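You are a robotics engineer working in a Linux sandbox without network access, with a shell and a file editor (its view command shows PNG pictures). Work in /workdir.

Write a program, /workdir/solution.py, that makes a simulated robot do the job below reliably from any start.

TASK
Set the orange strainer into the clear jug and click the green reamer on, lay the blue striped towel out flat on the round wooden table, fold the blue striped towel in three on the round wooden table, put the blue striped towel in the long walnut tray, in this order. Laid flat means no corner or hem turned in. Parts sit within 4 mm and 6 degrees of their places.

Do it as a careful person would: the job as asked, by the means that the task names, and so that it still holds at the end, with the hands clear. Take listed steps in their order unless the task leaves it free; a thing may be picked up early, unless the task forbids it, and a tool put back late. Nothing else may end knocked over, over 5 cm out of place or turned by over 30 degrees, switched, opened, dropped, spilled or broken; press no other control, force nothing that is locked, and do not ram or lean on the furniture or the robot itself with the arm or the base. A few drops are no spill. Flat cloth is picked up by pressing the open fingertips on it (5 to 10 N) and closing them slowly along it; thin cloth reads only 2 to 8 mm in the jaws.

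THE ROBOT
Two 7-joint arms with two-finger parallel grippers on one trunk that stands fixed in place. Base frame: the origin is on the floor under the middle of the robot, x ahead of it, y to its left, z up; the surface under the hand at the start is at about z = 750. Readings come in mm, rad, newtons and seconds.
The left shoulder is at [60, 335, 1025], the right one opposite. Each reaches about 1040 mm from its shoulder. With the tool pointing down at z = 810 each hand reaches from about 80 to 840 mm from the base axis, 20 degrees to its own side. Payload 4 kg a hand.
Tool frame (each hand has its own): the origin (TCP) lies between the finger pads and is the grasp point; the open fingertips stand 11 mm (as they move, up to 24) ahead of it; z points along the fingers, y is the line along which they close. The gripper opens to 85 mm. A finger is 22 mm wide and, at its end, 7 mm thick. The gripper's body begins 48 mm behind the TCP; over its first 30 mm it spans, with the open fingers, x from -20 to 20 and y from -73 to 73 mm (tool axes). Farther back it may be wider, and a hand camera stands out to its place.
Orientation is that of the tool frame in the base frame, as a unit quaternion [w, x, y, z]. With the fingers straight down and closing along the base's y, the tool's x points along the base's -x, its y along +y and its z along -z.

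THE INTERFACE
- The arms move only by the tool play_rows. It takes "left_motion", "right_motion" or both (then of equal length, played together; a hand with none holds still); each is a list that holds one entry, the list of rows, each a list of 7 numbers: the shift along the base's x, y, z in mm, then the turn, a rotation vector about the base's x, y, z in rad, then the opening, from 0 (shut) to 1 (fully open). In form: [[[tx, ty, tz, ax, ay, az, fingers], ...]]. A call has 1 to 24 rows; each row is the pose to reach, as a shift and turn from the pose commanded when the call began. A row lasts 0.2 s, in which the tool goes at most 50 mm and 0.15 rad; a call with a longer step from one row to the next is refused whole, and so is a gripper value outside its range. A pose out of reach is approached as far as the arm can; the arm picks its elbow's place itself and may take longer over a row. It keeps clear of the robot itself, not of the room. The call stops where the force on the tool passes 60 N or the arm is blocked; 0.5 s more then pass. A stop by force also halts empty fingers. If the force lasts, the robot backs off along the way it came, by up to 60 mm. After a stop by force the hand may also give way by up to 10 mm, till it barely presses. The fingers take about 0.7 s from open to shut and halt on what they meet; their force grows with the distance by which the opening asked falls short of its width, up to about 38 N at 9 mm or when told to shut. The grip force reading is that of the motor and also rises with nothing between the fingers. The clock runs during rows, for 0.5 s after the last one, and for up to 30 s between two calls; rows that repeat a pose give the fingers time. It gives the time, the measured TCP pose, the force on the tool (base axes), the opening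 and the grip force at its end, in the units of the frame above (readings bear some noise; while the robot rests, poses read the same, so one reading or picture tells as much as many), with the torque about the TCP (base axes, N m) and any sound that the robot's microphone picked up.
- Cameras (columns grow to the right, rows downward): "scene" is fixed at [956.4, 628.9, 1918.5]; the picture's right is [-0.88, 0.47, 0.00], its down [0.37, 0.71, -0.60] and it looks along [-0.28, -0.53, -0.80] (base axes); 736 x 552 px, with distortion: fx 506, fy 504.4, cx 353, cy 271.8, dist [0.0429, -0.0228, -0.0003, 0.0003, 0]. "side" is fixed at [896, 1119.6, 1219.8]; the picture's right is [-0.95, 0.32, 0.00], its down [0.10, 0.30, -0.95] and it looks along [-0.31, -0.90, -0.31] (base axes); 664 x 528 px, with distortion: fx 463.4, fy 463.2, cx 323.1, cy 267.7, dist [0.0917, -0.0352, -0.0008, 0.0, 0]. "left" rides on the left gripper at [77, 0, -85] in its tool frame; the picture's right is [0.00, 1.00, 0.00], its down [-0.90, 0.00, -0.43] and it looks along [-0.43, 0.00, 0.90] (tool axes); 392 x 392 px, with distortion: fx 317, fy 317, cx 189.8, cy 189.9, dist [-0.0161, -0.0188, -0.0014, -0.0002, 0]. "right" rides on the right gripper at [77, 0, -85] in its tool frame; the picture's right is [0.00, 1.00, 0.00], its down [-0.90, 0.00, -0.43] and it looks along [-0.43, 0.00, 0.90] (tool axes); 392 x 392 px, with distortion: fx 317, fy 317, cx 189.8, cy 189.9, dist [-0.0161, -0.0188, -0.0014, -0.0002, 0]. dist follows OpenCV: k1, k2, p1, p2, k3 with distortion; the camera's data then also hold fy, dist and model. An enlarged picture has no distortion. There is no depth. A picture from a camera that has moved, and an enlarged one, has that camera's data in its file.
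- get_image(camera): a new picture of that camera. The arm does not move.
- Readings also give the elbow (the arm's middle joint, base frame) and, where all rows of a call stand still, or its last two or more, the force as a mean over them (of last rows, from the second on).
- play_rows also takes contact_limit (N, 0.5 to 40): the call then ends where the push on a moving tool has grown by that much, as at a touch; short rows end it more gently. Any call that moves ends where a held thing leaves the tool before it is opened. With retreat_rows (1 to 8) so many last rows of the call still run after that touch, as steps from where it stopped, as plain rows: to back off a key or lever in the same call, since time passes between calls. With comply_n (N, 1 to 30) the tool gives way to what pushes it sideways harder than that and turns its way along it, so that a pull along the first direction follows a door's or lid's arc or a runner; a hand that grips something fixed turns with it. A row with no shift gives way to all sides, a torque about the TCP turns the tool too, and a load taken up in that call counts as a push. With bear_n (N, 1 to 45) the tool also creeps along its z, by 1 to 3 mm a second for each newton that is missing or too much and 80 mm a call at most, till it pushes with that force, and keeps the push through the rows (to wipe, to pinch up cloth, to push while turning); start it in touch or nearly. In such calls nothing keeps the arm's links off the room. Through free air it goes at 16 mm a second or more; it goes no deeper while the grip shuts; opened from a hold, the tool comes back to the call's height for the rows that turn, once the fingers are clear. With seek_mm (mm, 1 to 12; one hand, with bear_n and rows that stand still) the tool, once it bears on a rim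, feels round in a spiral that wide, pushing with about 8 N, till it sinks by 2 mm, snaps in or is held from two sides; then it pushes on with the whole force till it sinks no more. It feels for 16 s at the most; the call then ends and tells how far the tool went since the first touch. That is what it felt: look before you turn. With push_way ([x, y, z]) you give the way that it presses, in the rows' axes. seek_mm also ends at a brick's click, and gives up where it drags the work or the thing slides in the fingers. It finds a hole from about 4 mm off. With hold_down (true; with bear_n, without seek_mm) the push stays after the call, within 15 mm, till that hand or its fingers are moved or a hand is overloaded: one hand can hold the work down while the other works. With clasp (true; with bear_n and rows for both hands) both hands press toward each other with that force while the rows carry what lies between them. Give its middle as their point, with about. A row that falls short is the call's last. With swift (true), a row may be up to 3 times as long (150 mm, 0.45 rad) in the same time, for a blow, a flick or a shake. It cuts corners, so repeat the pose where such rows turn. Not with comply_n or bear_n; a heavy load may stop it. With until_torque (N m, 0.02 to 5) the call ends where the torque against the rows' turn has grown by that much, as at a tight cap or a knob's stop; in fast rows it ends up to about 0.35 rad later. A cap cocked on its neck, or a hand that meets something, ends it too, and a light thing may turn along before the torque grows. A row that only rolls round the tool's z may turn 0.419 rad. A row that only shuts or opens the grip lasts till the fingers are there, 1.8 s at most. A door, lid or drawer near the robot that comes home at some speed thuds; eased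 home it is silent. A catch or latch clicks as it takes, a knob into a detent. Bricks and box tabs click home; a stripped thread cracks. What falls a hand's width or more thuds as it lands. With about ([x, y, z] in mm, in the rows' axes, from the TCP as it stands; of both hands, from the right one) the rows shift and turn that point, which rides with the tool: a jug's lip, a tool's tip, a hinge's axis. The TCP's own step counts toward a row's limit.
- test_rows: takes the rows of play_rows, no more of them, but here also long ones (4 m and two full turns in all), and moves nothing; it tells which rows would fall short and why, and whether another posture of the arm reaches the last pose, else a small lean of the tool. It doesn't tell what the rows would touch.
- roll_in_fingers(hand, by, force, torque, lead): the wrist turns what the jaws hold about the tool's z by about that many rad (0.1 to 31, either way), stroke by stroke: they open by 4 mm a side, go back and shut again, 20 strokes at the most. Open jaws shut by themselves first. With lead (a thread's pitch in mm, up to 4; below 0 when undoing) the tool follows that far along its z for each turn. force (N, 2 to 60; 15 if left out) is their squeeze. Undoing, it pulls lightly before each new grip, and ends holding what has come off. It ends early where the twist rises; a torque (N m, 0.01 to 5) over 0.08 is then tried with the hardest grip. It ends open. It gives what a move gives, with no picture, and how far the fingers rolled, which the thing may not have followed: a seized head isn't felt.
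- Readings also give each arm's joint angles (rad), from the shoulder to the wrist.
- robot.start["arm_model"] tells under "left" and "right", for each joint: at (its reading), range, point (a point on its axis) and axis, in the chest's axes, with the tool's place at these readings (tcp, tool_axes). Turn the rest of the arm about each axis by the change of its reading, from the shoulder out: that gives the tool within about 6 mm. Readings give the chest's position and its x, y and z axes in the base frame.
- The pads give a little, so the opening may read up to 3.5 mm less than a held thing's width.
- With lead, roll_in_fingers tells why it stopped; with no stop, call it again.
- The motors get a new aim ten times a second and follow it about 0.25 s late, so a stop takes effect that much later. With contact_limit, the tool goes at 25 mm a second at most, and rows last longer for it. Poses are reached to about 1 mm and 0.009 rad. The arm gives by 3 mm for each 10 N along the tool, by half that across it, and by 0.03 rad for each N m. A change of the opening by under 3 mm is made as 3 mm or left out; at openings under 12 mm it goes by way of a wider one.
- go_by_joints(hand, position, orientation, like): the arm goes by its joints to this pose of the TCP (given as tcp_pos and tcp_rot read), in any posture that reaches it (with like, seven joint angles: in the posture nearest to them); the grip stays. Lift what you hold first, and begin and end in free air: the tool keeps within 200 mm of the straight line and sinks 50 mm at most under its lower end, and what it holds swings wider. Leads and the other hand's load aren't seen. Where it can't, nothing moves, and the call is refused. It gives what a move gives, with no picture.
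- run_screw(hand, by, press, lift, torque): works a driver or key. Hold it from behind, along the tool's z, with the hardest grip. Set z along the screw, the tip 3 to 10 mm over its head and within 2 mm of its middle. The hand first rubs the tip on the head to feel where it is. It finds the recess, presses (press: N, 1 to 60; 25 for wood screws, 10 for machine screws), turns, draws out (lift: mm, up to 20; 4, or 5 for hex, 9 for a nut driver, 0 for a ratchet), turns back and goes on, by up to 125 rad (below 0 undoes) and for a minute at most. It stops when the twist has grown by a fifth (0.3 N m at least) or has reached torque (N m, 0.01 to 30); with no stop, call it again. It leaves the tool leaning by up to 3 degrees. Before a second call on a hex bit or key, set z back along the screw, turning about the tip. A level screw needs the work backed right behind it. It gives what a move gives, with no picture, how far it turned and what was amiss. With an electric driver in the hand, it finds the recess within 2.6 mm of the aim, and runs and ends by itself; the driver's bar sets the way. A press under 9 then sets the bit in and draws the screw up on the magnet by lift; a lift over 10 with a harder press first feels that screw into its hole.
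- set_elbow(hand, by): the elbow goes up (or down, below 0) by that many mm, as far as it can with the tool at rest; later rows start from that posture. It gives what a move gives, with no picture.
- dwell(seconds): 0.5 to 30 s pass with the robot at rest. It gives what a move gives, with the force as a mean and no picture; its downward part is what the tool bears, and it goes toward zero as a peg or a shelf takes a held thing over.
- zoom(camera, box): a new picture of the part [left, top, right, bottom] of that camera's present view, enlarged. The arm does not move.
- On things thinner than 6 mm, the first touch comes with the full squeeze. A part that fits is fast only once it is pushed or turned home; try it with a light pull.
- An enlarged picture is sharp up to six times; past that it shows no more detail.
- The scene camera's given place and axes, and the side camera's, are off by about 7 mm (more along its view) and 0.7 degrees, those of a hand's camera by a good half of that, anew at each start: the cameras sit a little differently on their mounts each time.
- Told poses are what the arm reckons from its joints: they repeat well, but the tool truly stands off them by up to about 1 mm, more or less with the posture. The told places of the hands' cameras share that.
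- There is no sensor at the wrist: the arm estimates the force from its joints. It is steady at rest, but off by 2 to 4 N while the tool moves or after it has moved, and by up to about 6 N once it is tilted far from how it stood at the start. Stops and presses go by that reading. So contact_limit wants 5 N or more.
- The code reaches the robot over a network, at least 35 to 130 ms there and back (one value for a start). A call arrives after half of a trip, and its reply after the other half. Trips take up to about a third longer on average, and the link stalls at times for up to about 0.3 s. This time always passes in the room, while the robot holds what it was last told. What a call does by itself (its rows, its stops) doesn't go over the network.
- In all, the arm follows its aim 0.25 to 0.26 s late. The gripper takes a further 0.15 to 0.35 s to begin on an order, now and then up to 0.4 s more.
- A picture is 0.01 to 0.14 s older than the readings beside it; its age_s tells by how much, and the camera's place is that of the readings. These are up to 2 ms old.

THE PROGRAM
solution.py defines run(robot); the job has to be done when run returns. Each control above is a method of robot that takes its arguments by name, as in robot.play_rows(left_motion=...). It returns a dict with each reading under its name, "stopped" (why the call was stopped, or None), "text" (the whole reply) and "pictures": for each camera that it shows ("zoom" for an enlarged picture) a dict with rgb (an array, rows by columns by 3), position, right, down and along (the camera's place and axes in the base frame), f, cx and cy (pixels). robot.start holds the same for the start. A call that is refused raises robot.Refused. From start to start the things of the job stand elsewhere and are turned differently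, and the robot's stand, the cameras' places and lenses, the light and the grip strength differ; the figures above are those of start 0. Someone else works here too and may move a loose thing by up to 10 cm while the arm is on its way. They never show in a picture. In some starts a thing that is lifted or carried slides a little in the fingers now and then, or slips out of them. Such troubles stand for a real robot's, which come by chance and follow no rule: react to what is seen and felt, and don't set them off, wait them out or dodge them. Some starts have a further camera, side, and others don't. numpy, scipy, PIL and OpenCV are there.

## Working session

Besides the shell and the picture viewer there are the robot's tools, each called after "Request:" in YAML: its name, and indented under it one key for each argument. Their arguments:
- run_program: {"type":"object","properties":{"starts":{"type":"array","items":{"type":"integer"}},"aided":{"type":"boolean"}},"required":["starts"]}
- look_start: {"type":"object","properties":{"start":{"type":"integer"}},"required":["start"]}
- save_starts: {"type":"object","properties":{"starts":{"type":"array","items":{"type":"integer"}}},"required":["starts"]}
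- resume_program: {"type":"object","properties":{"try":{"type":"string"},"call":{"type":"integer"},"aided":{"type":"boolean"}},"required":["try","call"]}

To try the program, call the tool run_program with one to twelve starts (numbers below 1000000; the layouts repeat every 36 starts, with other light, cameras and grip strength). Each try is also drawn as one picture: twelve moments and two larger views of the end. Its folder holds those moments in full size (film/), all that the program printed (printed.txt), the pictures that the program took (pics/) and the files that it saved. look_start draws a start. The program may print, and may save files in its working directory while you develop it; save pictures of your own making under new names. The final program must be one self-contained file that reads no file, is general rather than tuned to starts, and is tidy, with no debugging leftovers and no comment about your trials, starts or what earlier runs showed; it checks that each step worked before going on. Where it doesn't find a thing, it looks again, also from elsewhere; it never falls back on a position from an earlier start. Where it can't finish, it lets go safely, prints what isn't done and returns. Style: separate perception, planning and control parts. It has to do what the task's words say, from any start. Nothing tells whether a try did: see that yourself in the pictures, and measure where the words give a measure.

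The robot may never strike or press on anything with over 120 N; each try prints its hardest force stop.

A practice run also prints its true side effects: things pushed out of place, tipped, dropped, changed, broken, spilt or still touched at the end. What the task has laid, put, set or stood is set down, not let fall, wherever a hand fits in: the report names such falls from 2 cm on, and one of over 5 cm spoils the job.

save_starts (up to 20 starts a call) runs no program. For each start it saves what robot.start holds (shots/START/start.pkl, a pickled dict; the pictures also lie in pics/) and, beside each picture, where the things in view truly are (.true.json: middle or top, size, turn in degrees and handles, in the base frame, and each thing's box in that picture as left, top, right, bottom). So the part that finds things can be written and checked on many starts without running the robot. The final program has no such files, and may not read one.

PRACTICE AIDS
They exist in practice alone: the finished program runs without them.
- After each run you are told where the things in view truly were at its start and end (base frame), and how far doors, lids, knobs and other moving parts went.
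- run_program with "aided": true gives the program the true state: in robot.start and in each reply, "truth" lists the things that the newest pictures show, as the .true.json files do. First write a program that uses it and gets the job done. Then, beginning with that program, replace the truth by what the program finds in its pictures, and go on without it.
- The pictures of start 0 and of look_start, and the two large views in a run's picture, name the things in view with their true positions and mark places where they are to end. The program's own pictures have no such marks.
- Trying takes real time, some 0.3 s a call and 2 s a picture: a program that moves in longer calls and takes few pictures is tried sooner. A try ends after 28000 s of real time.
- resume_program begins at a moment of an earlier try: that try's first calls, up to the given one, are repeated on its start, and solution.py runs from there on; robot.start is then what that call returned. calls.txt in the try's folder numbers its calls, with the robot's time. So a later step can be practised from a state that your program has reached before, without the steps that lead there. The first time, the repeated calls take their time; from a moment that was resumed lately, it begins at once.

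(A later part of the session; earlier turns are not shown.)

View /workdir/view/m.png

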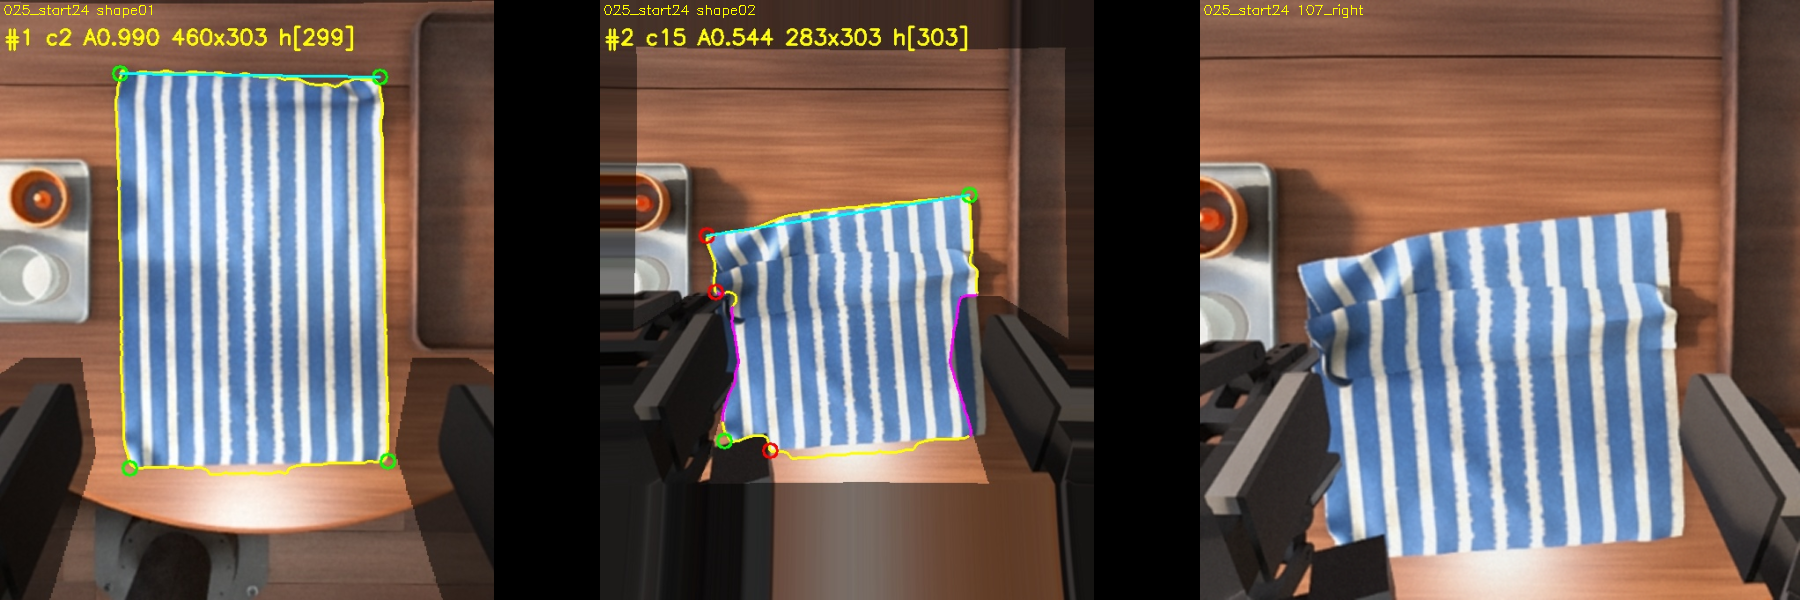

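```bash
cd /workdir && ls && wc -l src/*.py dev/*.py tools/* && cat src/00_head.py
```

```text
__pycache__
dev
pics
runs
shots
solution.py
src
start0
tools
view
  106 src/00_head.py
  109 src/20_camera.py
  144 src/22_towel.py
  261 src/30_planning.py
  107 src/40_control.py
   47 src/50_base.py
  260 src/54_towel.py
   21 dev/e1.py
   11 dev/e2.py
   13 dev/e3.py
   18 dev/e4.py
   20 dev/e5.py
   18 dev/e6.py
   27 dev/e7.py
   30 dev/e8.py
   66 dev/hooks.py
  206 dev/lib0.py
   11 dev/r1.py
   17 dev/r2.py
    2 tools/brief.sh
    4 tools/build.sh
   29 tools/dbg.py
   33 tools/fake.py
    4 tools/last.sh
   13 tools/mont.py
   22 tools/pinches.py
   18 tools/summ.py
    7 tools/t1.py
 1624 total
"""Assemble the citrus press, then flatten the striped towel, fold it in three and put it in the tray.

The file has four parts: perception (pictures to places and shapes), planning (places to hand
poses and paths), control (paths to robot calls) and the task steps, which join them.
Lengths are in mm and angles in degrees, in the robot's base frame.
"""
from contextlib import suppress
from dataclasses import dataclass, replace

import cv2
import numpy as np
from scipy.ndimage import gaussian_filter1d, map_coordinates
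from scipy.optimize import least_squares
from scipy.signal import fftconvolve
from scipy.spatial.distance import cdist
from scipy.spatial.transform import Rotation

HANDS = ("left", "right")
OTHER = {"left": "right", "right": "left"}
SIDE = {"left": 1, "right": -1}
UP = np.array([0.0, 0.0, 1.0])

# Sizes of the things.
TABLE_Z, TABLE_RADIUS = 750.0, 480.0
TOWEL_LENGTH, TOWEL_WIDTH = 450.0, 300.0
TRAY_SIZE, TRAY_HEIGHT, TRAY_FLOOR = (370.0, 220.0), 25.0, 5.0
PRESS_TRAY_SIZE, PRESS_TRAY_HEIGHT, PRESS_TRAY_FLOOR = (180.0, 180.0), 12.0, 4.0
JUG_RADIUS, JUG_HEIGHT = 29.0, 60.0
STRAINER_RADIUS, STRAINER_HEIGHT, STRAINER_SINK = 31.5, 26.0, 10.0
REAMER_RADIUS, REAMER_HEIGHT, REAMER_SINK = 17.0, 44.0, 14.0

# Sizes of a hand, in its tool frame.
FULL_OPENING = 85.0
FINGERTIP = 24.0
WRIST = 309.6
CAMERA_PLACE = np.array([77.0, 0.0, -85.0])
CAMERA_AXIS = np.array([-0.43, 0.0, 0.903])


class StepFailed(Exception):
    """A step did not go as planned; it may be tried anew after a fresh look."""


class Slipped(StepFailed):
    """What a hand held has left it."""


def vec(*values):
    return np.array(values, float)


def norm(v):
    return np.linalg.norm(v, axis=-1)


def unit(v):
    return np.asarray(v, float) / max(norm(v), 1e-9)


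def direction(angle):
    return np.stack([np.cos(np.radians(angle)), np.sin(np.radians(angle))], axis=-1)


def angle_of(v):
    return np.degrees(np.arctan2(v[..., 1], v[..., 0]))


def left_of(v):
    return np.stack([-v[..., 1], v[..., 0]], axis=-1)


def wrap(angle, period=360.0):
    return (angle + period / 2) % period - period / 2


def at_height(place, z):
    return vec(place[0], place[1], z)


@dataclass
class Block:
    """An upright prism with rounded corners: a tray or, fully rounded, a cylinder."""
    centre: np.ndarray
    size: tuple
    angle: float
    top: float
    rounding: float = 15.0

    @staticmethod
    def cylinder(centre, radius, top):
        return Block(np.asarray(centre[:2], float), (2 * radius, 2 * radius), 0.0, top, radius)

    def local(self, points):
        axis, offset = direction(self.angle), points[..., :2] - self.centre
        return np.stack([offset @ axis, offset @ left_of(axis)], axis=-1)

    def gap_in_plan(self, points):
        """Distance of points from the footprint, below zero inside it."""
        excess = np.abs(self.local(points)) - (np.array(self.size) / 2 - self.rounding)
        return norm(np.maximum(excess, 0)) + np.minimum(excess.max(axis=-1), 0) - self.rounding

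    def gap(self, points):
        aside, above = self.gap_in_plan(points), points[..., 2] - self.top
        return np.hypot(np.maximum(aside, 0), np.maximum(above, 0)) + np.minimum(np.maximum(aside, above), 0)
```

```bash
cd /workdir && cat src/20_camera.py src/22_towel.py
```

```text
# ======================================================================================
# Perception
# ======================================================================================

@dataclass
class View:
    """A picture of a hand camera with that camera's place and lens."""
    rgb: np.ndarray
    position: np.ndarray
    axes: np.ndarray
    focal: np.ndarray
    middle: np.ndarray
    distortion: np.ndarray
    opening: float

    @staticmethod
    def from_picture(picture, opening):
        axes = np.array([picture["right"], picture["down"], picture["along"]], float)
        return View(np.asarray(picture["rgb"]), np.array(picture["position"], float), axes,
                    vec(picture["f"], picture.get("fy", picture["f"])), vec(picture["cx"], picture["cy"]),
                    np.array(picture.get("dist", np.zeros(5)), float), opening)

    def remounted(self, error):
        """The same view with the camera shifted (mm) and turned (degrees) in its own axes."""
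        turn = Rotation.from_rotvec(np.radians(error[3:])).as_matrix()
        return replace(self, position=self.position + error[:3] @ self.axes, axes=turn.T @ self.axes)

    def to_pixels(self, local):
        depth = np.maximum(local[..., 2], 1.0)
        x, y = np.clip(local[..., 0] / depth, -1.2, 1.2), np.clip(local[..., 1] / depth, -1.2, 1.2)
        k1, k2, p1, p2, k3 = self.distortion
        r2 = x * x + y * y
        gain = 1 + r2 * (k1 + r2 * (k2 + r2 * k3))
        bent = np.stack([x * gain + 2 * p1 * x * y + p2 * (r2 + 2 * x * x),
                         y * gain + p1 * (r2 + 2 * y * y) + 2 * p2 * x * y], axis=-1)
        return bent * self.focal + self.middle

    def project(self, points):
        return self.to_pixels((points - self.position) @ self.axes.T)

    def free_pixels(self):
        """Mask of the pixels that the hand's own fingers leave free."""
        free = np.full(self.rgb.shape[:2], 255, np.uint8)
        right = vec(0, 1, 0)
        axes = np.array([right, np.cross(CAMERA_AXIS, right), CAMERA_AXIS])
        half, tip = self.opening / 2, fingertip_reach(self.opening)
        sections = ((tip + 3, 14, -3, 10), (tip - 38, 14, -3, 16), (-48, 22, -3, 34))
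        for side in (-1, 1):
            points = np.array([(x, side * (half + y), z) for z, width, inner, outer in sections
                               for x in (-width, width) for y in (inner, outer)])
            pixels = self.to_pixels((points - CAMERA_PLACE) @ axes.T)
            cv2.fillConvexPoly(free, cv2.convexHull(pixels.astype(np.int32)), 0)
        return free


def fingertip_reach(opening):
    """How far the fingertips stand ahead of the TCP at an opening."""
    return np.interp(opening, [0, 20, 40, 60, 75, 85], [24.3, 23.8, 22.0, 18.6, 14.7, 11.0])


@dataclass
class Grid:
    """A square raster on a level plane; its rows run along x and its columns along y."""
    centre: np.ndarray
    half: float
    cell: float
    z: float

    def place(self, index):
        return np.asarray(index, float) * self.cell + self.centre[:2] - self.half

    def index(self, place):
        return (np.asarray(place)[..., :2] - self.centre[:2] + self.half) / self.cell

    def places(self):
        count = int(2 * self.half / self.cell) + 1
        return self.place(np.moveaxis(np.indices((count, count)), 0, -1))

    def sample(self, raster, places):
        return map_coordinates(raster, np.moveaxis(self.index(places), -1, 0), order=1, mode="nearest")

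    def draw(self, view):
        """The view as seen from straight above, and the mask of the cells that it shows."""
        places = self.places()
        pixels = view.project(np.dstack([places, np.full(places.shape[:2], self.z)])).astype(np.float32)
        image = cv2.remap(view.rgb, pixels, None, cv2.INTER_CUBIC, borderMode=cv2.BORDER_REPLICATE)
        shown = cv2.remap(view.free_pixels(), pixels, None, cv2.INTER_LINEAR) == 255
        return image.astype(np.float32), shown


def blur(raster, sigma):
    return cv2.GaussianBlur(raster.astype(np.float32), (0, 0), sigma)


def distance_to(mask):
    return cv2.distanceTransform((~mask).astype(np.uint8), cv2.DIST_L2, 5)


def largest_patch(mask):
    count, labels, stats, _ = cv2.connectedComponentsWithStats(mask.astype(np.uint8))
    return labels == 1 + np.argmax(stats[1:, cv2.CC_STAT_AREA]) if count > 1 else mask


def gradient(channel):
    """Complex gradient of a raster: the real part along x, the imaginary part along y."""
    along_x, along_y = np.gradient(channel, axis=(0, 1))
    return along_x + 1j * along_y


# ---------------------------------------------------------------- the towel

def blueness(image):
    red, blue = blur(image[..., 0], 0.8), blur(image[..., 2], 0.8)
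    return (blue - red) / (blue + red + 20)


def towel_mask(image, shown, cell):
    """Cells with towel in one top view: its blue stripes, and what is not wood right beside them."""
    tone = blueness(image)
    blue = (tone > 0.17) & (image[..., 2] > 60) & shown
    blue = cv2.morphologyEx(blue.astype(np.uint8), cv2.MORPH_OPEN, np.ones((3, 3), np.uint8)) > 0
    away = distance_to(blue) * cell
    between = distance_to(away > 12) * cell > 12
    stripes, around = between & (away > 3), shown & (away > 20) & (away < 60)
    if stripes.sum() * cell ** 2 < 200 or not around.any():
        return np.zeros_like(blue)
    white, wood = np.median(tone[stripes]), np.percentile(tone[around], 35)
    bright = image.mean(axis=2) > 0.5 * np.median(image[stripes])
    pale = (tone > (white + wood) / 2) & bright & (away < 14)
    return blue | between | pale


@dataclass
class Corner:
    """A convex corner of the towel's outline."""
    place: np.ndarray
    inward: np.ndarray
    spread: float
    hemmed: bool
    index: int


@dataclass
class Hem:
    """A stretch of the outline that runs across the stripes; seen from inside, `left` is its left end."""
    left: np.ndarray
    right: np.ndarray
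    inward_left: np.ndarray
    inward_right: np.ndarray
    length: float

    @property
    def middle(self):
        return (self.left + self.right) / 2


class TowelShape:
    """The towel as it lies, from the outline that all given views agree on."""

    def __init__(self, views, centre, z):
        self.grid = Grid(np.asarray(centre, float), 450.0, 1.0, z)
        drawn = [self.grid.draw(view) for view in views]
        shown = np.any([seen for _, seen in drawn], axis=0)
        agreed = np.all([towel_mask(image, seen, 1.0) | ~seen for image, seen in drawn], axis=0)
        mask = blur(agreed & shown, 1.5) > 0.5
        mask = largest_patch(distance_to(distance_to(mask) > 7) > 7)
        if mask.sum() < 4000:
            raise StepFailed("the towel is not in view")
        contour = max(cv2.findContours(mask.astype(np.uint8), cv2.RETR_EXTERNAL, cv2.CHAIN_APPROX_NONE)[0], key=len)
        self.mask = cv2.drawContours(np.zeros(mask.shape, np.uint8), [contour], 0, 1, -1) > 0
        self.area = float(self.mask.sum())
        self.centre = self.grid.place(np.argwhere(self.mask).mean(axis=0))
        self.outline = even_outline(self.grid.place(contour[:, 0, ::-1]))
        self.cut = self.grid.sample(distance_to(~shown), self.outline) < 4
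        inner = distance_to(~self.mask) > 5
        field = sum(gradient(blueness(image)) ** 2 * (seen & inner) for image, seen in drawn)
        self.stripes = blur(field.real, 9) + 1j * blur(field.imag, 9)
        self.corners = self._find_corners()

    def stripe_angle(self, places):
        return np.degrees(np.angle(self.grid.sample(self.stripes, np.atleast_2d(places)))) / 2 + 90

    def _stretch(self, index, first, last):
        return self.outline[(index + np.arange(min(first, last), max(first, last) + 1)) % len(self.outline)]

    def _find_corners(self):
        before = self.outline - np.roll(self.outline, 18, axis=0)
        turning = wrap(angle_of(np.roll(before, -18, axis=0)) - angle_of(before))
        peaks = (turning > 40) & np.all([turning >= np.roll(turning, k) for k in range(-14, 15)], axis=0)
        return [self._describe_corner(index) for index in np.flatnonzero(peaks) if not self.cut[index]]

    def _describe_corner(self, index):
        place = self.outline[index]
        sides = [fit_line(self._stretch(index, 8 * sign, 45 * sign), place) for sign in (1, -1)]
        (p, u, rough_u), (q, v, rough_v) = sides
        spread = float((angle_of(v) - angle_of(u)) % 360)
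        if 50 < spread < 130:
            crossing = p + u * np.linalg.solve(np.column_stack([u, -v]), q - p)[0]
            place = crossing if norm(crossing - place) < 8 else place
        inward = direction(angle_of(u) + spread / 2)
        skew = abs(wrap(self.stripe_angle(place + 30 * inward)[0] - angle_of(u), 90))
        hemmed = abs(spread - 90) < 15 and skew < 15 and max(rough_u, rough_v) < 1.5
        return Corner(place, inward, spread, hemmed, int(index))

    def hems(self):
        """The stretches from corner to corner that run across the stripes all the way."""
        found = []
        for first, second in zip(self.corners, self.corners[1:] + self.corners[:1]):
            length = (second.index - first.index) % len(self.outline)
            if length < 120:
                continue
            points = self._stretch(first.index, 12, length - 12)
            tangents = (points[24:] - points[:-24]) / 24
            crossing = self.stripe_angle(points[12:-12] + 14 * left_of(tangents)) - angle_of(tangents)
            if np.mean(np.abs(wrap(crossing, 180)) > 65) > 0.85:
                found.append(Hem(first.place, second.place, unit(left_of(tangents[0])),
                                 unit(left_of(tangents[-1])), float(length)))
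        return found

    def rectangle(self):
        """The smallest rectangle round the towel; its first side is the one along the stripes."""
        centre, size, angle = cv2.minAreaRect(self.outline.astype(np.float32))
        stripes = np.degrees(np.angle(self.stripes[self.mask].sum())) / 2 + 90
        if abs(wrap(angle - stripes, 180)) > 45:
            size, angle = size[::-1], angle + 90
        return Block(np.array(centre), size, wrap(angle, 180), self.grid.z, 0.0)

    def farthest_from(self, place):
        """The outline's farthest point from a place, as a corner."""
        index = int(np.argmax(norm(self.outline - place[:2])))
        if self.cut[index]:
            raise StepFailed("the end of the towel is not in view")
        return self._describe_corner(index)


def even_outline(points):
    """A closed outline, smoothed, anticlockwise and with a point at every mm."""
    points = gaussian_filter1d(points, 1.5, axis=0, mode="wrap")
    if np.sum(left_of(points) * np.roll(points, -1, axis=0)) < 0:
        points = points[::-1]
    points = np.vstack([points, points[:1]])
    run = np.concatenate([[0], np.cumsum(norm(np.diff(points, axis=0)))])
    return np.stack([np.interp(np.arange(0, run[-1]), run, column) for column in points.T], axis=-1)


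def fit_line(points, origin):
    """Middle, direction away from the origin, and roughness of a row of points."""
    middle = points.mean(axis=0)
    along = np.linalg.svd(points - middle, full_matrices=False)[2][0]
    along = along if along @ (middle - origin) > 0 else -along
    return middle, along, float(np.std((points - middle) @ left_of(along)))
```

```bash
cd /workdir && cat src/30_planning.py
```

```text
# ======================================================================================
# Planning
# ======================================================================================
# A pose is [x, y, z, yaw, lean x, lean y, opening]: the place of the shut fingertips, the heading
# of the camera's side of the upright hand, and the way and angle by which the fingers lean.

PLACE, HEIGHT, YAW, LEAN, OPENING = slice(0, 3), 2, 3, slice(4, 6), 6
UPPER_ARM, FOREARM = 421.0, 314.4
LONGEST_REACH, SHORTEST_REACH, MOST_WRIST_BEND, MOST_WRIST_ROLL = 722.0, 280.0, 108.0, 135.0
OUT_OF_BOUNDS = 1000.0
LEANS = np.array([(x, y) for x in range(-40, 85, 5) for y in range(-80, 85, 5) if np.hypot(x, y) <= 80], float)


def make_pose(place, yaw, lean=(0.0, 0.0), opening=FULL_OPENING):
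    return np.array([*place, yaw, *lean, opening], float)


def altered(pose, shift=(0.0, 0.0, 0.0), **fields):
    """A copy of a pose, shifted and with the named fields (place, height, yaw, opening) set."""
    pose = pose.copy()
    for name, value in fields.items():
        pose[dict(place=PLACE, height=HEIGHT, yaw=YAW, opening=OPENING)[name]] = value
    pose[:len(shift)] += shift
    return pose


def tool_axes(poses):
    """Rotation matrices of poses; their columns are the tool's x, y and z."""
    yaw, zero = poses[..., YAW], np.zeros(poses.shape[:-1])
    lean = Rotation.from_rotvec(np.radians(np.stack([poses[..., 5], -poses[..., 4], zero], axis=-1)))
    turn = Rotation.from_rotvec(np.radians(np.stack([zero, zero, yaw], axis=-1)))
    return (lean * turn).as_matrix() * vec(1, -1, -1)


def tool_centre(poses):
    return poses[..., PLACE] - FINGERTIP * tool_axes(poses)[..., 2]


def pose_from_reading(position, quaternion, opening, near_yaw):
    axes = Rotation.from_quat(np.roll(quaternion, -1)).as_matrix()
    lean = unit(axes[:2, 2]) * np.degrees(np.arccos(np.clip(-axes[2, 2], -1, 1)))
    pose = make_pose(position + FINGERTIP * axes[:, 2], 0.0, lean, opening)
    side = tool_axes(pose).T @ axes[:, 0]
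    return altered(pose, yaw=near_yaw + wrap(-angle_of(side) - near_yaw))


def lowest_fingertip(pose):
    """Height of the lowest point of the fingertips."""
    x, y, z = tool_axes(pose)[2]
    opening = pose[OPENING]
    return pose[HEIGHT] + (fingertip_reach(opening) - FINGERTIP) * z - 11 * abs(x) - (opening / 2 + 5) * abs(y)


def fingertips_at(pose, z):
    """The pose raised or lowered so that its lowest fingertip is at a height."""
    return altered(pose, (0, 0, z - lowest_fingertip(pose)))


def hand_spheres(opening):
    """Spheres (x, y, z, radius, in the tool frame) that fill the hand and wrist, fingertips first."""
    half, tip = opening / 2, fingertip_reach(opening)
    fingers = [(x, side * (half + y), z, radius)
               for y, z, width, radius in ((4, tip - 6, 6, 6), (5, tip - 19, 5, 7), (7, tip - 34, 4, 10),
                                           (15, tip - 50, 5, 14))
               for x in (-width, width) for side in (-1, 1)]
    palm = [(0, y * (36 + 0.2 * opening), z, 21) for y in (-1, -0.5, 0, 0.5, 1) for z in (-58, -80)]
    wrist = [(0, 0, -115, 41)] + [(0, 0, z, 47) for z in range(-150, -320, -32)]
    camera = [(80, y, -95, 24) for y in (-12, 12)] + [(50, 0, -115, 22)]
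    return np.array(fingers + palm + wrist + camera, float)


def arm_joints(shoulder, poses):
    """Places of the raised elbow and of the wrist for poses."""
    wrist = poses[:, PLACE] - (FINGERTIP + WRIST) * tool_axes(poses)[..., 2] - shoulder
    span = norm(wrist)[:, None]
    outward = wrist / span
    upward = UP - outward * outward[:, 2:]
    upward /= np.maximum(norm(upward), 1e-6)[:, None]
    run = (span ** 2 + UPPER_ARM ** 2 - FOREARM ** 2) / (2 * span)
    return shoulder + outward * run + upward * np.sqrt(np.maximum(UPPER_ARM ** 2 - run ** 2, 0)), shoulder + wrist


def penalty(margin, wanted):
    return (np.maximum(wanted - margin, 0) / wanted) ** 2 * 4 + OUT_OF_BOUNDS * (margin < 0)


class Planner:
    """Chooses hand poses and paths that the arms can reach and that keep clear of the things."""

    def __init__(self, shoulders):
        self.shoulders = shoulders
        self.table_z = TABLE_Z
        self.obstacles = {}

    def bearing(self, hand, place):
        return float(angle_of(place[:2] - self.shoulders[hand][:2]))

    def reach_margin(self, hand, poses):
        elbow, wrist = arm_joints(self.shoulders[hand], poses)
        forearm, arm = (wrist - elbow) / FOREARM, wrist - self.shoulders[hand]
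        bend = np.degrees(np.arccos(np.clip(np.sum(forearm * tool_axes(poses)[..., 2], axis=1), -1, 1)))
        roll = np.abs(poses[:, YAW] - angle_of(arm))
        return np.min([LONGEST_REACH - norm(arm), norm(arm) - SHORTEST_REACH, 4 * (MOST_WRIST_BEND - bend),
                       4 * (MOST_WRIST_ROLL - roll), arm[:, 0] - 60, norm(arm[:, :2]) - 120], axis=0)

    def reaches(self, hand, place):
        poses = np.tile(make_pose(place, self.bearing(hand, place), opening=0), (len(LEANS), 1))
        poses[:, LEAN] = LEANS
        return self.reach_margin(hand, poses).max() > 15

    def clearance(self, poses):
        spheres = hand_spheres(poses[0, OPENING])
        centres = tool_centre(poses)[:, None] + np.einsum("nij,mj->nmi", tool_axes(poses), spheres[:, :3])
        gaps = [centres[:, 12:, 2] - self.table_z - spheres[12:, 3]]
        gaps += [block.gap(centres) - spheres[:, 3] for block in self.obstacles.values()]
        return np.min([gap.min(axis=1) for gap in gaps], axis=0)

    def arm_spheres(self, hand, poses):
        """Centres, for each pose, and radii of spheres that roughly fill a whole arm."""
        elbow, wrist = arm_joints(self.shoulders[hand], poses)
        hand_parts = np.array([(0, 0, 0, 30), (0, -35, -65, 38), (0, 35, -65, 38), (75, 0, -95, 32), (0, 0, -130, 46),
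                               (0, 0, -190, 48), (0, 0, -250, 48)], float)
        centres = [tool_centre(poses)[:, None] + np.einsum("nij,mj->nmi", tool_axes(poses), hand_parts[:, :3])]
        for start, end in ((wrist, elbow), (elbow, self.shoulders[hand])):
            centres.append(start[:, None] + np.linspace(0, 0.8, 5)[:, None] * (end - start)[:, None])
        return np.concatenate(centres, axis=1), np.concatenate([hand_parts[:, 3], np.full(10, 55.0)])

    def arm_gap(self, hand, poses, other_pose):
        centres, radii = self.arm_spheres(hand, poses)
        others = self.arm_spheres(OTHER[hand], other_pose[None])[0][0]
        apart = cdist(centres.reshape(-1, 3), others).reshape(len(poses), len(radii), len(radii))
        return (apart - radii - radii[:, None]).min(axis=(1, 2))

    def costs(self, hand, poses, other_pose=None):
        """Cost of poses of one opening: small if they are upright, well in reach and well clear."""
        costs = ((norm(poses[:, LEAN]) / 45) ** 2 + penalty(self.reach_margin(hand, poses), 15)
                 + penalty(self.clearance(poses), 20))
        return costs if other_pose is None else costs + penalty(self.arm_gap(hand, poses, other_pose) - 10, 50)

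    def best(self, hand, choices, other_pose=None):
        """The cheapest of the choices (poses and their own costs), and its cost."""
        poses, own_costs = choices
        costs = self.costs(hand, poses, other_pose) + own_costs
        if costs.min() >= OUT_OF_BOUNDS:
            raise StepFailed(f"the {hand} hand finds no way to {np.round(poses[0, PLACE])}")
        return poses[np.argmin(costs)], costs.min()

    def best_pair(self, choices):
        """Poses for both hands that keep clear of each other."""
        pairs = []
        for first in HANDS:
            pose, cost = self.best(first, choices[first])
            with suppress(StepFailed):
                second, more = self.best(OTHER[first], choices[OTHER[first]], pose)
                pairs.append((cost + more, {first: pose, OTHER[first]: second}))
        if not pairs:
            raise StepFailed("the arms would be in each other's way")
        return min(pairs, key=lambda pair: pair[0])[1]

    def level_poses(self, hand, place, opening, most_tilt):
        """Poses at a place with both fingertips at one height: every heading, tilted forward or back."""
        bearing = self.bearing(hand, place)
        return np.array([make_pose(place, yaw, direction(yaw) * tilt, opening)
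                         for yaw in bearing + np.arange(-130, 131, 5)
                         for tilt in np.arange(-30, most_tilt + 1, 2)])

    def presses(self, hand, place, opening, heading_cost):
        """Choices of pose with the open fingertips on the table at a place."""
        poses = self.level_poses(hand, at_height(place, self.table_z), opening, 58)
        poses[:, PLACE] += (FINGERTIP - fingertip_reach(opening)) * tool_axes(poses)[..., 2]
        poses[:, HEIGHT] += 11 * np.sin(np.radians(norm(poses[:, LEAN])))
        return poses, heading_cost(poses[:, YAW])

    def looks(self, target, distance, heading, slant):
        """Choices of pose whose camera looks at a target, best with that heading and slant from the vertical."""
        camera_tilt = np.degrees(np.arcsin(-CAMERA_AXIS[0]))
        turns, slants = (grid.ravel() for grid in np.meshgrid(np.arange(-60, 61, 10), np.arange(-20, 46, 2)))
        poses = np.array([make_pose(target, heading + turn, direction(heading + turn) * (camera_tilt + tilt))
                          for turn, tilt in zip(turns, slants)])
        poses[:, PLACE] -= tool_axes(poses) @ (distance * CAMERA_AXIS + CAMERA_PLACE - FINGERTIP * UP)
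        return poses, (turns / 12) ** 2 + ((slants - slant) / 4) ** 2

    def lean_along(self, hand, path, keep_end, other_path):
        """The path with its leans chosen anew; the first pose keeps its own, and so may the last."""
        change = np.sum((LEANS[:, None] - LEANS[None]) ** 2, axis=-1) / 60
        total, origins = np.sum((LEANS - path[0, LEAN]) ** 2, axis=-1) * 10, []
        for pose, other_pose in zip(path[1:], other_path[1:]):
            poses = np.tile(pose, (len(LEANS), 1))
            poses[:, LEAN] = LEANS
            ways = total[None] + change
            origins.append(ways.argmin(axis=1))
            total = ways.min(axis=1) + self.costs(hand, poses, other_pose)
        if keep_end:
            total = total + np.sum((LEANS - path[-1, LEAN]) ** 2, axis=-1) * 10
        chosen = [int(total.argmin())]
        for origin in origins[::-1]:
            chosen.append(origin[chosen[-1]])
        leaned = path.copy()
        leaned[1:, LEAN] = gaussian_filter1d(LEANS[chosen[::-1]], 0.7, axis=0, mode="nearest")[1:]
        if keep_end:
            leaned[-1] = path[-1]
        return leaned

    def paths(self, starts, waypoints, step, keep_end):
        """Paths of equal length for the hands, straight from waypoint to waypoint."""
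        straight = subdivide({hand: np.array([starts[hand], *way]) for hand, way in waypoints.items()}, step, 6.0)
        paths = {}
        for hand in sorted(straight):
            other = OTHER[hand]
            other_path = paths.get(other, [None if other in straight else starts[other]] * len(straight[hand]))
            paths[hand] = self.lean_along(hand, straight[hand], keep_end, other_path)
        return paths


def subdivide(paths, step, turn):
    """Paths of equal length, with poses put between so that no step is over `step` mm and `turn` degrees."""
    counts = 1
    for path in paths.values():
        change = np.diff(path, axis=0)
        angle = np.hypot(np.abs(change[:, YAW]) + 0.3 * norm(change[:, LEAN]), norm(change[:, LEAN]))
        counts = np.maximum(counts, np.ceil(np.maximum(norm(change[:, PLACE]) / step, angle / turn) - 1e-6))
    marks = np.concatenate([[0], np.cumsum(counts)])
    return {hand: np.stack([np.interp(np.arange(marks[-1] + 1), marks, column) for column in path.T], axis=-1)
            for hand, path in paths.items()}


def near_axis(angle, tolerance):
    """Cost of headings by how far they are from an axis, either way along it."""
    return lambda yaw: (wrap(yaw - angle, 180) / tolerance) ** 2


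@dataclass
class Lane:
    """The free strip of table for the flat towel, from the middle of its near hem outward."""
    origin: np.ndarray
    angle: float
    z: float

    def at(self, along, left=0.0, height=0.0):
        axis = direction(self.angle)
        return at_height(self.origin + along * axis + left * left_of(axis), self.z + height)


def choose_lane(table_centre, table_z, obstacles):
    """The lane that is nearest to the robot and clear of the table's edge and of all things."""
    along, left = np.meshgrid(np.linspace(0, TOWEL_LENGTH, 16), np.linspace(-0.5, 0.5, 11) * TOWEL_WIDTH)
    best, best_cost = None, np.inf
    for angle in np.arange(-20, 21, 2):
        axis = direction(angle)
        towel = along.reshape(-1, 1) * axis + left.reshape(-1, 1) * left_of(axis)
        origins = table_centre + np.mgrid[-470:-330:5, -200:201:5].reshape(2, -1).T
        places = origins[:, None] + towel
        edge = TABLE_RADIUS - norm(places - table_centre).max(axis=1)
        cost = origins[:, 0] / 20 + (angle / 8) ** 2 + penalty(edge, 20)
        for block in obstacles:
            cost += penalty(block.gap_in_plan(places).min(axis=1), 40)
        if cost.min() < best_cost:
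            best, best_cost = Lane(origins[cost.argmin()], float(angle), table_z), cost.min()
    return best
```

```bash
cd /workdir && cat src/40_control.py src/50_base.py
```

```text
# ======================================================================================
# Control
# ======================================================================================

FAST, CARRY, SLOW = 45.0, 32.0, 12.0  # mm in a row
ROW_TURN, ROWS_IN_CALL = 8.0, 24
GIVE = 0.33  # mm by which an arm yields to a newton
CLOTH_READING = 0.5


class Arms:
    """Moves the hands, keeps their commanded poses and reads their senses."""

    def __init__(self, robot):
        self.robot, self.reading = robot, robot.start
        self.mount_error = {hand: np.zeros(6) for hand in HANDS}
        self.shoulders, self.pose = {}, {}
        chest, chest_axes = np.array(robot.start["chest position"]), np.array(robot.start["chest axes"])
        for hand in HANDS:
            model = robot.start["arm_model"][hand]
            self.shoulders[hand] = chest + np.array(model["point"][1]) @ chest_axes
            bearing = angle_of(np.array(self.reading[hand + "_tcp_pos"]) - self.shoulders[hand])
            roll = np.degrees(self.reading[hand + "_joint angles"][6]) * np.sign(model["axis"][6][2])
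            self.pose[hand] = self.measured(hand, min(self.width(hand), FULL_OPENING), bearing + roll)

    def measured(self, hand, opening, near_yaw):
        return pose_from_reading(np.array(self.reading[hand + "_tcp_pos"]), self.reading[hand + "_tcp_rot"],
                                 opening, near_yaw)

    def width(self, hand):
        return self.reading[hand + "_gripper_width"]

    def force(self, hand):
        return np.array(self.reading[hand + "_contact_force"])

    def view(self, hand):
        picture = self.robot.get_image(camera=hand)["pictures"][hand]
        return View.from_picture(picture, self.width(hand)).remounted(self.mount_error[hand])

    def _rows(self, hand, poses):
        start = self.pose[hand]
        turns = Rotation.from_matrix(tool_axes(poses) @ tool_axes(start).T).as_rotvec()
        fingers = np.clip(poses[:, OPENING:] / FULL_OPENING, 0, 1)
        return [np.hstack([tool_centre(poses) - tool_centre(start), turns, fingers]).tolist()]

    def _call(self, paths, options):
        """Plays up to one call's rows; tells whether they ended at a touch."""
        motions = {hand + "_motion": self._rows(hand, poses) for hand, poses in paths.items()}
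        self.reading = self.robot.play_rows(**motions, **options)
        stopped, fell_short, miss = self.reading["stopped"], "out of reach" in self.reading["text"], 0.0
        for hand, poses in paths.items():
            goal = poses[-1]
            actual = self.measured(hand, goal[OPENING], goal[YAW])
            miss = max(miss, norm(actual[:OPENING] - goal[:OPENING]))
            self.pose[hand] = actual if stopped or fell_short else goal.copy()
        if stopped and "left the tool" in stopped:
            raise Slipped("what was held has slipped")
        if stopped and "contact_limit" in options:
            return True
        if stopped or miss > (6 if fell_short else 16):
            raise StepFailed(stopped or "an arm fell short of its path")
        return False

    def follow(self, paths, step=FAST, rest=0, **options):
        """Follows paths that begin at the present poses; tells whether a touch ended them."""
        paths = {hand: np.vstack([path[1:]] + [path[-1:]] * rest)
                 for hand, path in subdivide(paths, step, ROW_TURN).items()}
        count = len(next(iter(paths.values())))
        for rows in np.array_split(np.arange(count), -(-count // ROWS_IN_CALL)):
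            if self._call({hand: path[rows] for hand, path in paths.items()}, options):
                return True
        return False

    def move(self, goals, step=FAST, **options):
        """Goes straight to a pose, or through a list of poses, with each of the given hands."""
        return self.follow({hand: np.vstack([self.pose[hand], goal]) for hand, goal in goals.items()},
                           step, **options)

    def shift(self, hands, shift, step=FAST, **options):
        return self.move({hand: altered(self.pose[hand], shift) for hand in hands}, step, **options)

    def set_opening(self, hands, opening):
        self.move({hand: altered(self.pose[hand], opening=opening) for hand in hands})

    def press_down(self, goals, newtons):
        """Lowers the hands to goals on a surface and trims their heights till each presses that hard."""
        free = {hand: self.force(hand)[2] for hand in goals}
        self.move({hand: altered(goal, (0, 0, -GIVE * newtons)) for hand, goal in goals.items()},
                  step=4, contact_limit=newtons + 4)
        for _ in range(3):
            missing = {hand: newtons - (self.force(hand)[2] - free[hand]) for hand in goals}
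            trims = {hand: altered(self.pose[hand], (0, 0, -GIVE * lack))
                     for hand, lack in missing.items() if not -5 < lack < 2.5}
            if not trims:
                return
            self.move(trims)

    def raise_elbow(self, hand):
        """Brings an elbow that has drifted aside back over its arm, where the planner counts on it."""
        sag = arm_joints(self.shoulders[hand], self.pose[hand][None])[0][0, 2] - self.reading[hand + "_elbow"][2]
        if sag > 30:
            self.reading = self.robot.set_elbow(hand=hand, by=float(sag))

    def holds_cloth(self, hand):
        return self.pose[hand][OPENING] == 0 and self.width(hand) > CLOTH_READING


# ======================================================================================
# The task
# ======================================================================================

TRAVEL_HEIGHT = 170.0


class Workplace:
    """The robot with what it knows of the table and the things on it."""

    def __init__(self, robot):
        self.arms = Arms(robot)
        self.planner = Planner(self.arms.shoulders)
        self.table_centre = None

    def carry(self, waypoints, step=CARRY, keep_end=False):
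        """Takes the hands through waypoints, leaning them as reach and clearance demand."""
        for hand in waypoints:
            self.arms.raise_elbow(hand)
        self.arms.follow(self.planner.paths(self.arms.pose, waypoints, step, keep_end), step)

    def travel(self, goals):
        """Takes the hands up, over all things and down to their goals."""
        safe, waypoints = self.planner.table_z + TRAVEL_HEIGHT, {}
        for hand, goal in goals.items():
            start = self.arms.pose[hand]
            waypoints[hand] = [altered(start, height=max(start[HEIGHT], safe)),
                               altered(goal, height=max(goal[HEIGHT], safe)), goal]
        self.carry(waypoints, FAST, keep_end=True)

    def rest_pose(self, hand):
        shoulder = self.arms.shoulders[hand]
        return make_pose(shoulder + vec(330, 90 * SIDE[hand], -20), 0.0)

    def choose(self, hand, choices):
        return self.planner.best(hand, choices, self.arms.pose[OTHER[hand]])[0]

    def look(self, hand, target, distance, heading, slant=0.0, park_other=True):
        other, goals = OTHER[hand], {}
        if park_other and norm(self.arms.pose[other] - self.rest_pose(other)) > 10:
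            goals[other] = self.rest_pose(other)
        choices = self.planner.looks(target, distance, heading, slant)
        goals[hand] = self.planner.best(hand, choices, goals.get(other, self.arms.pose[other]))[0]
        self.travel(goals)
        return self.arms.view(hand)
```

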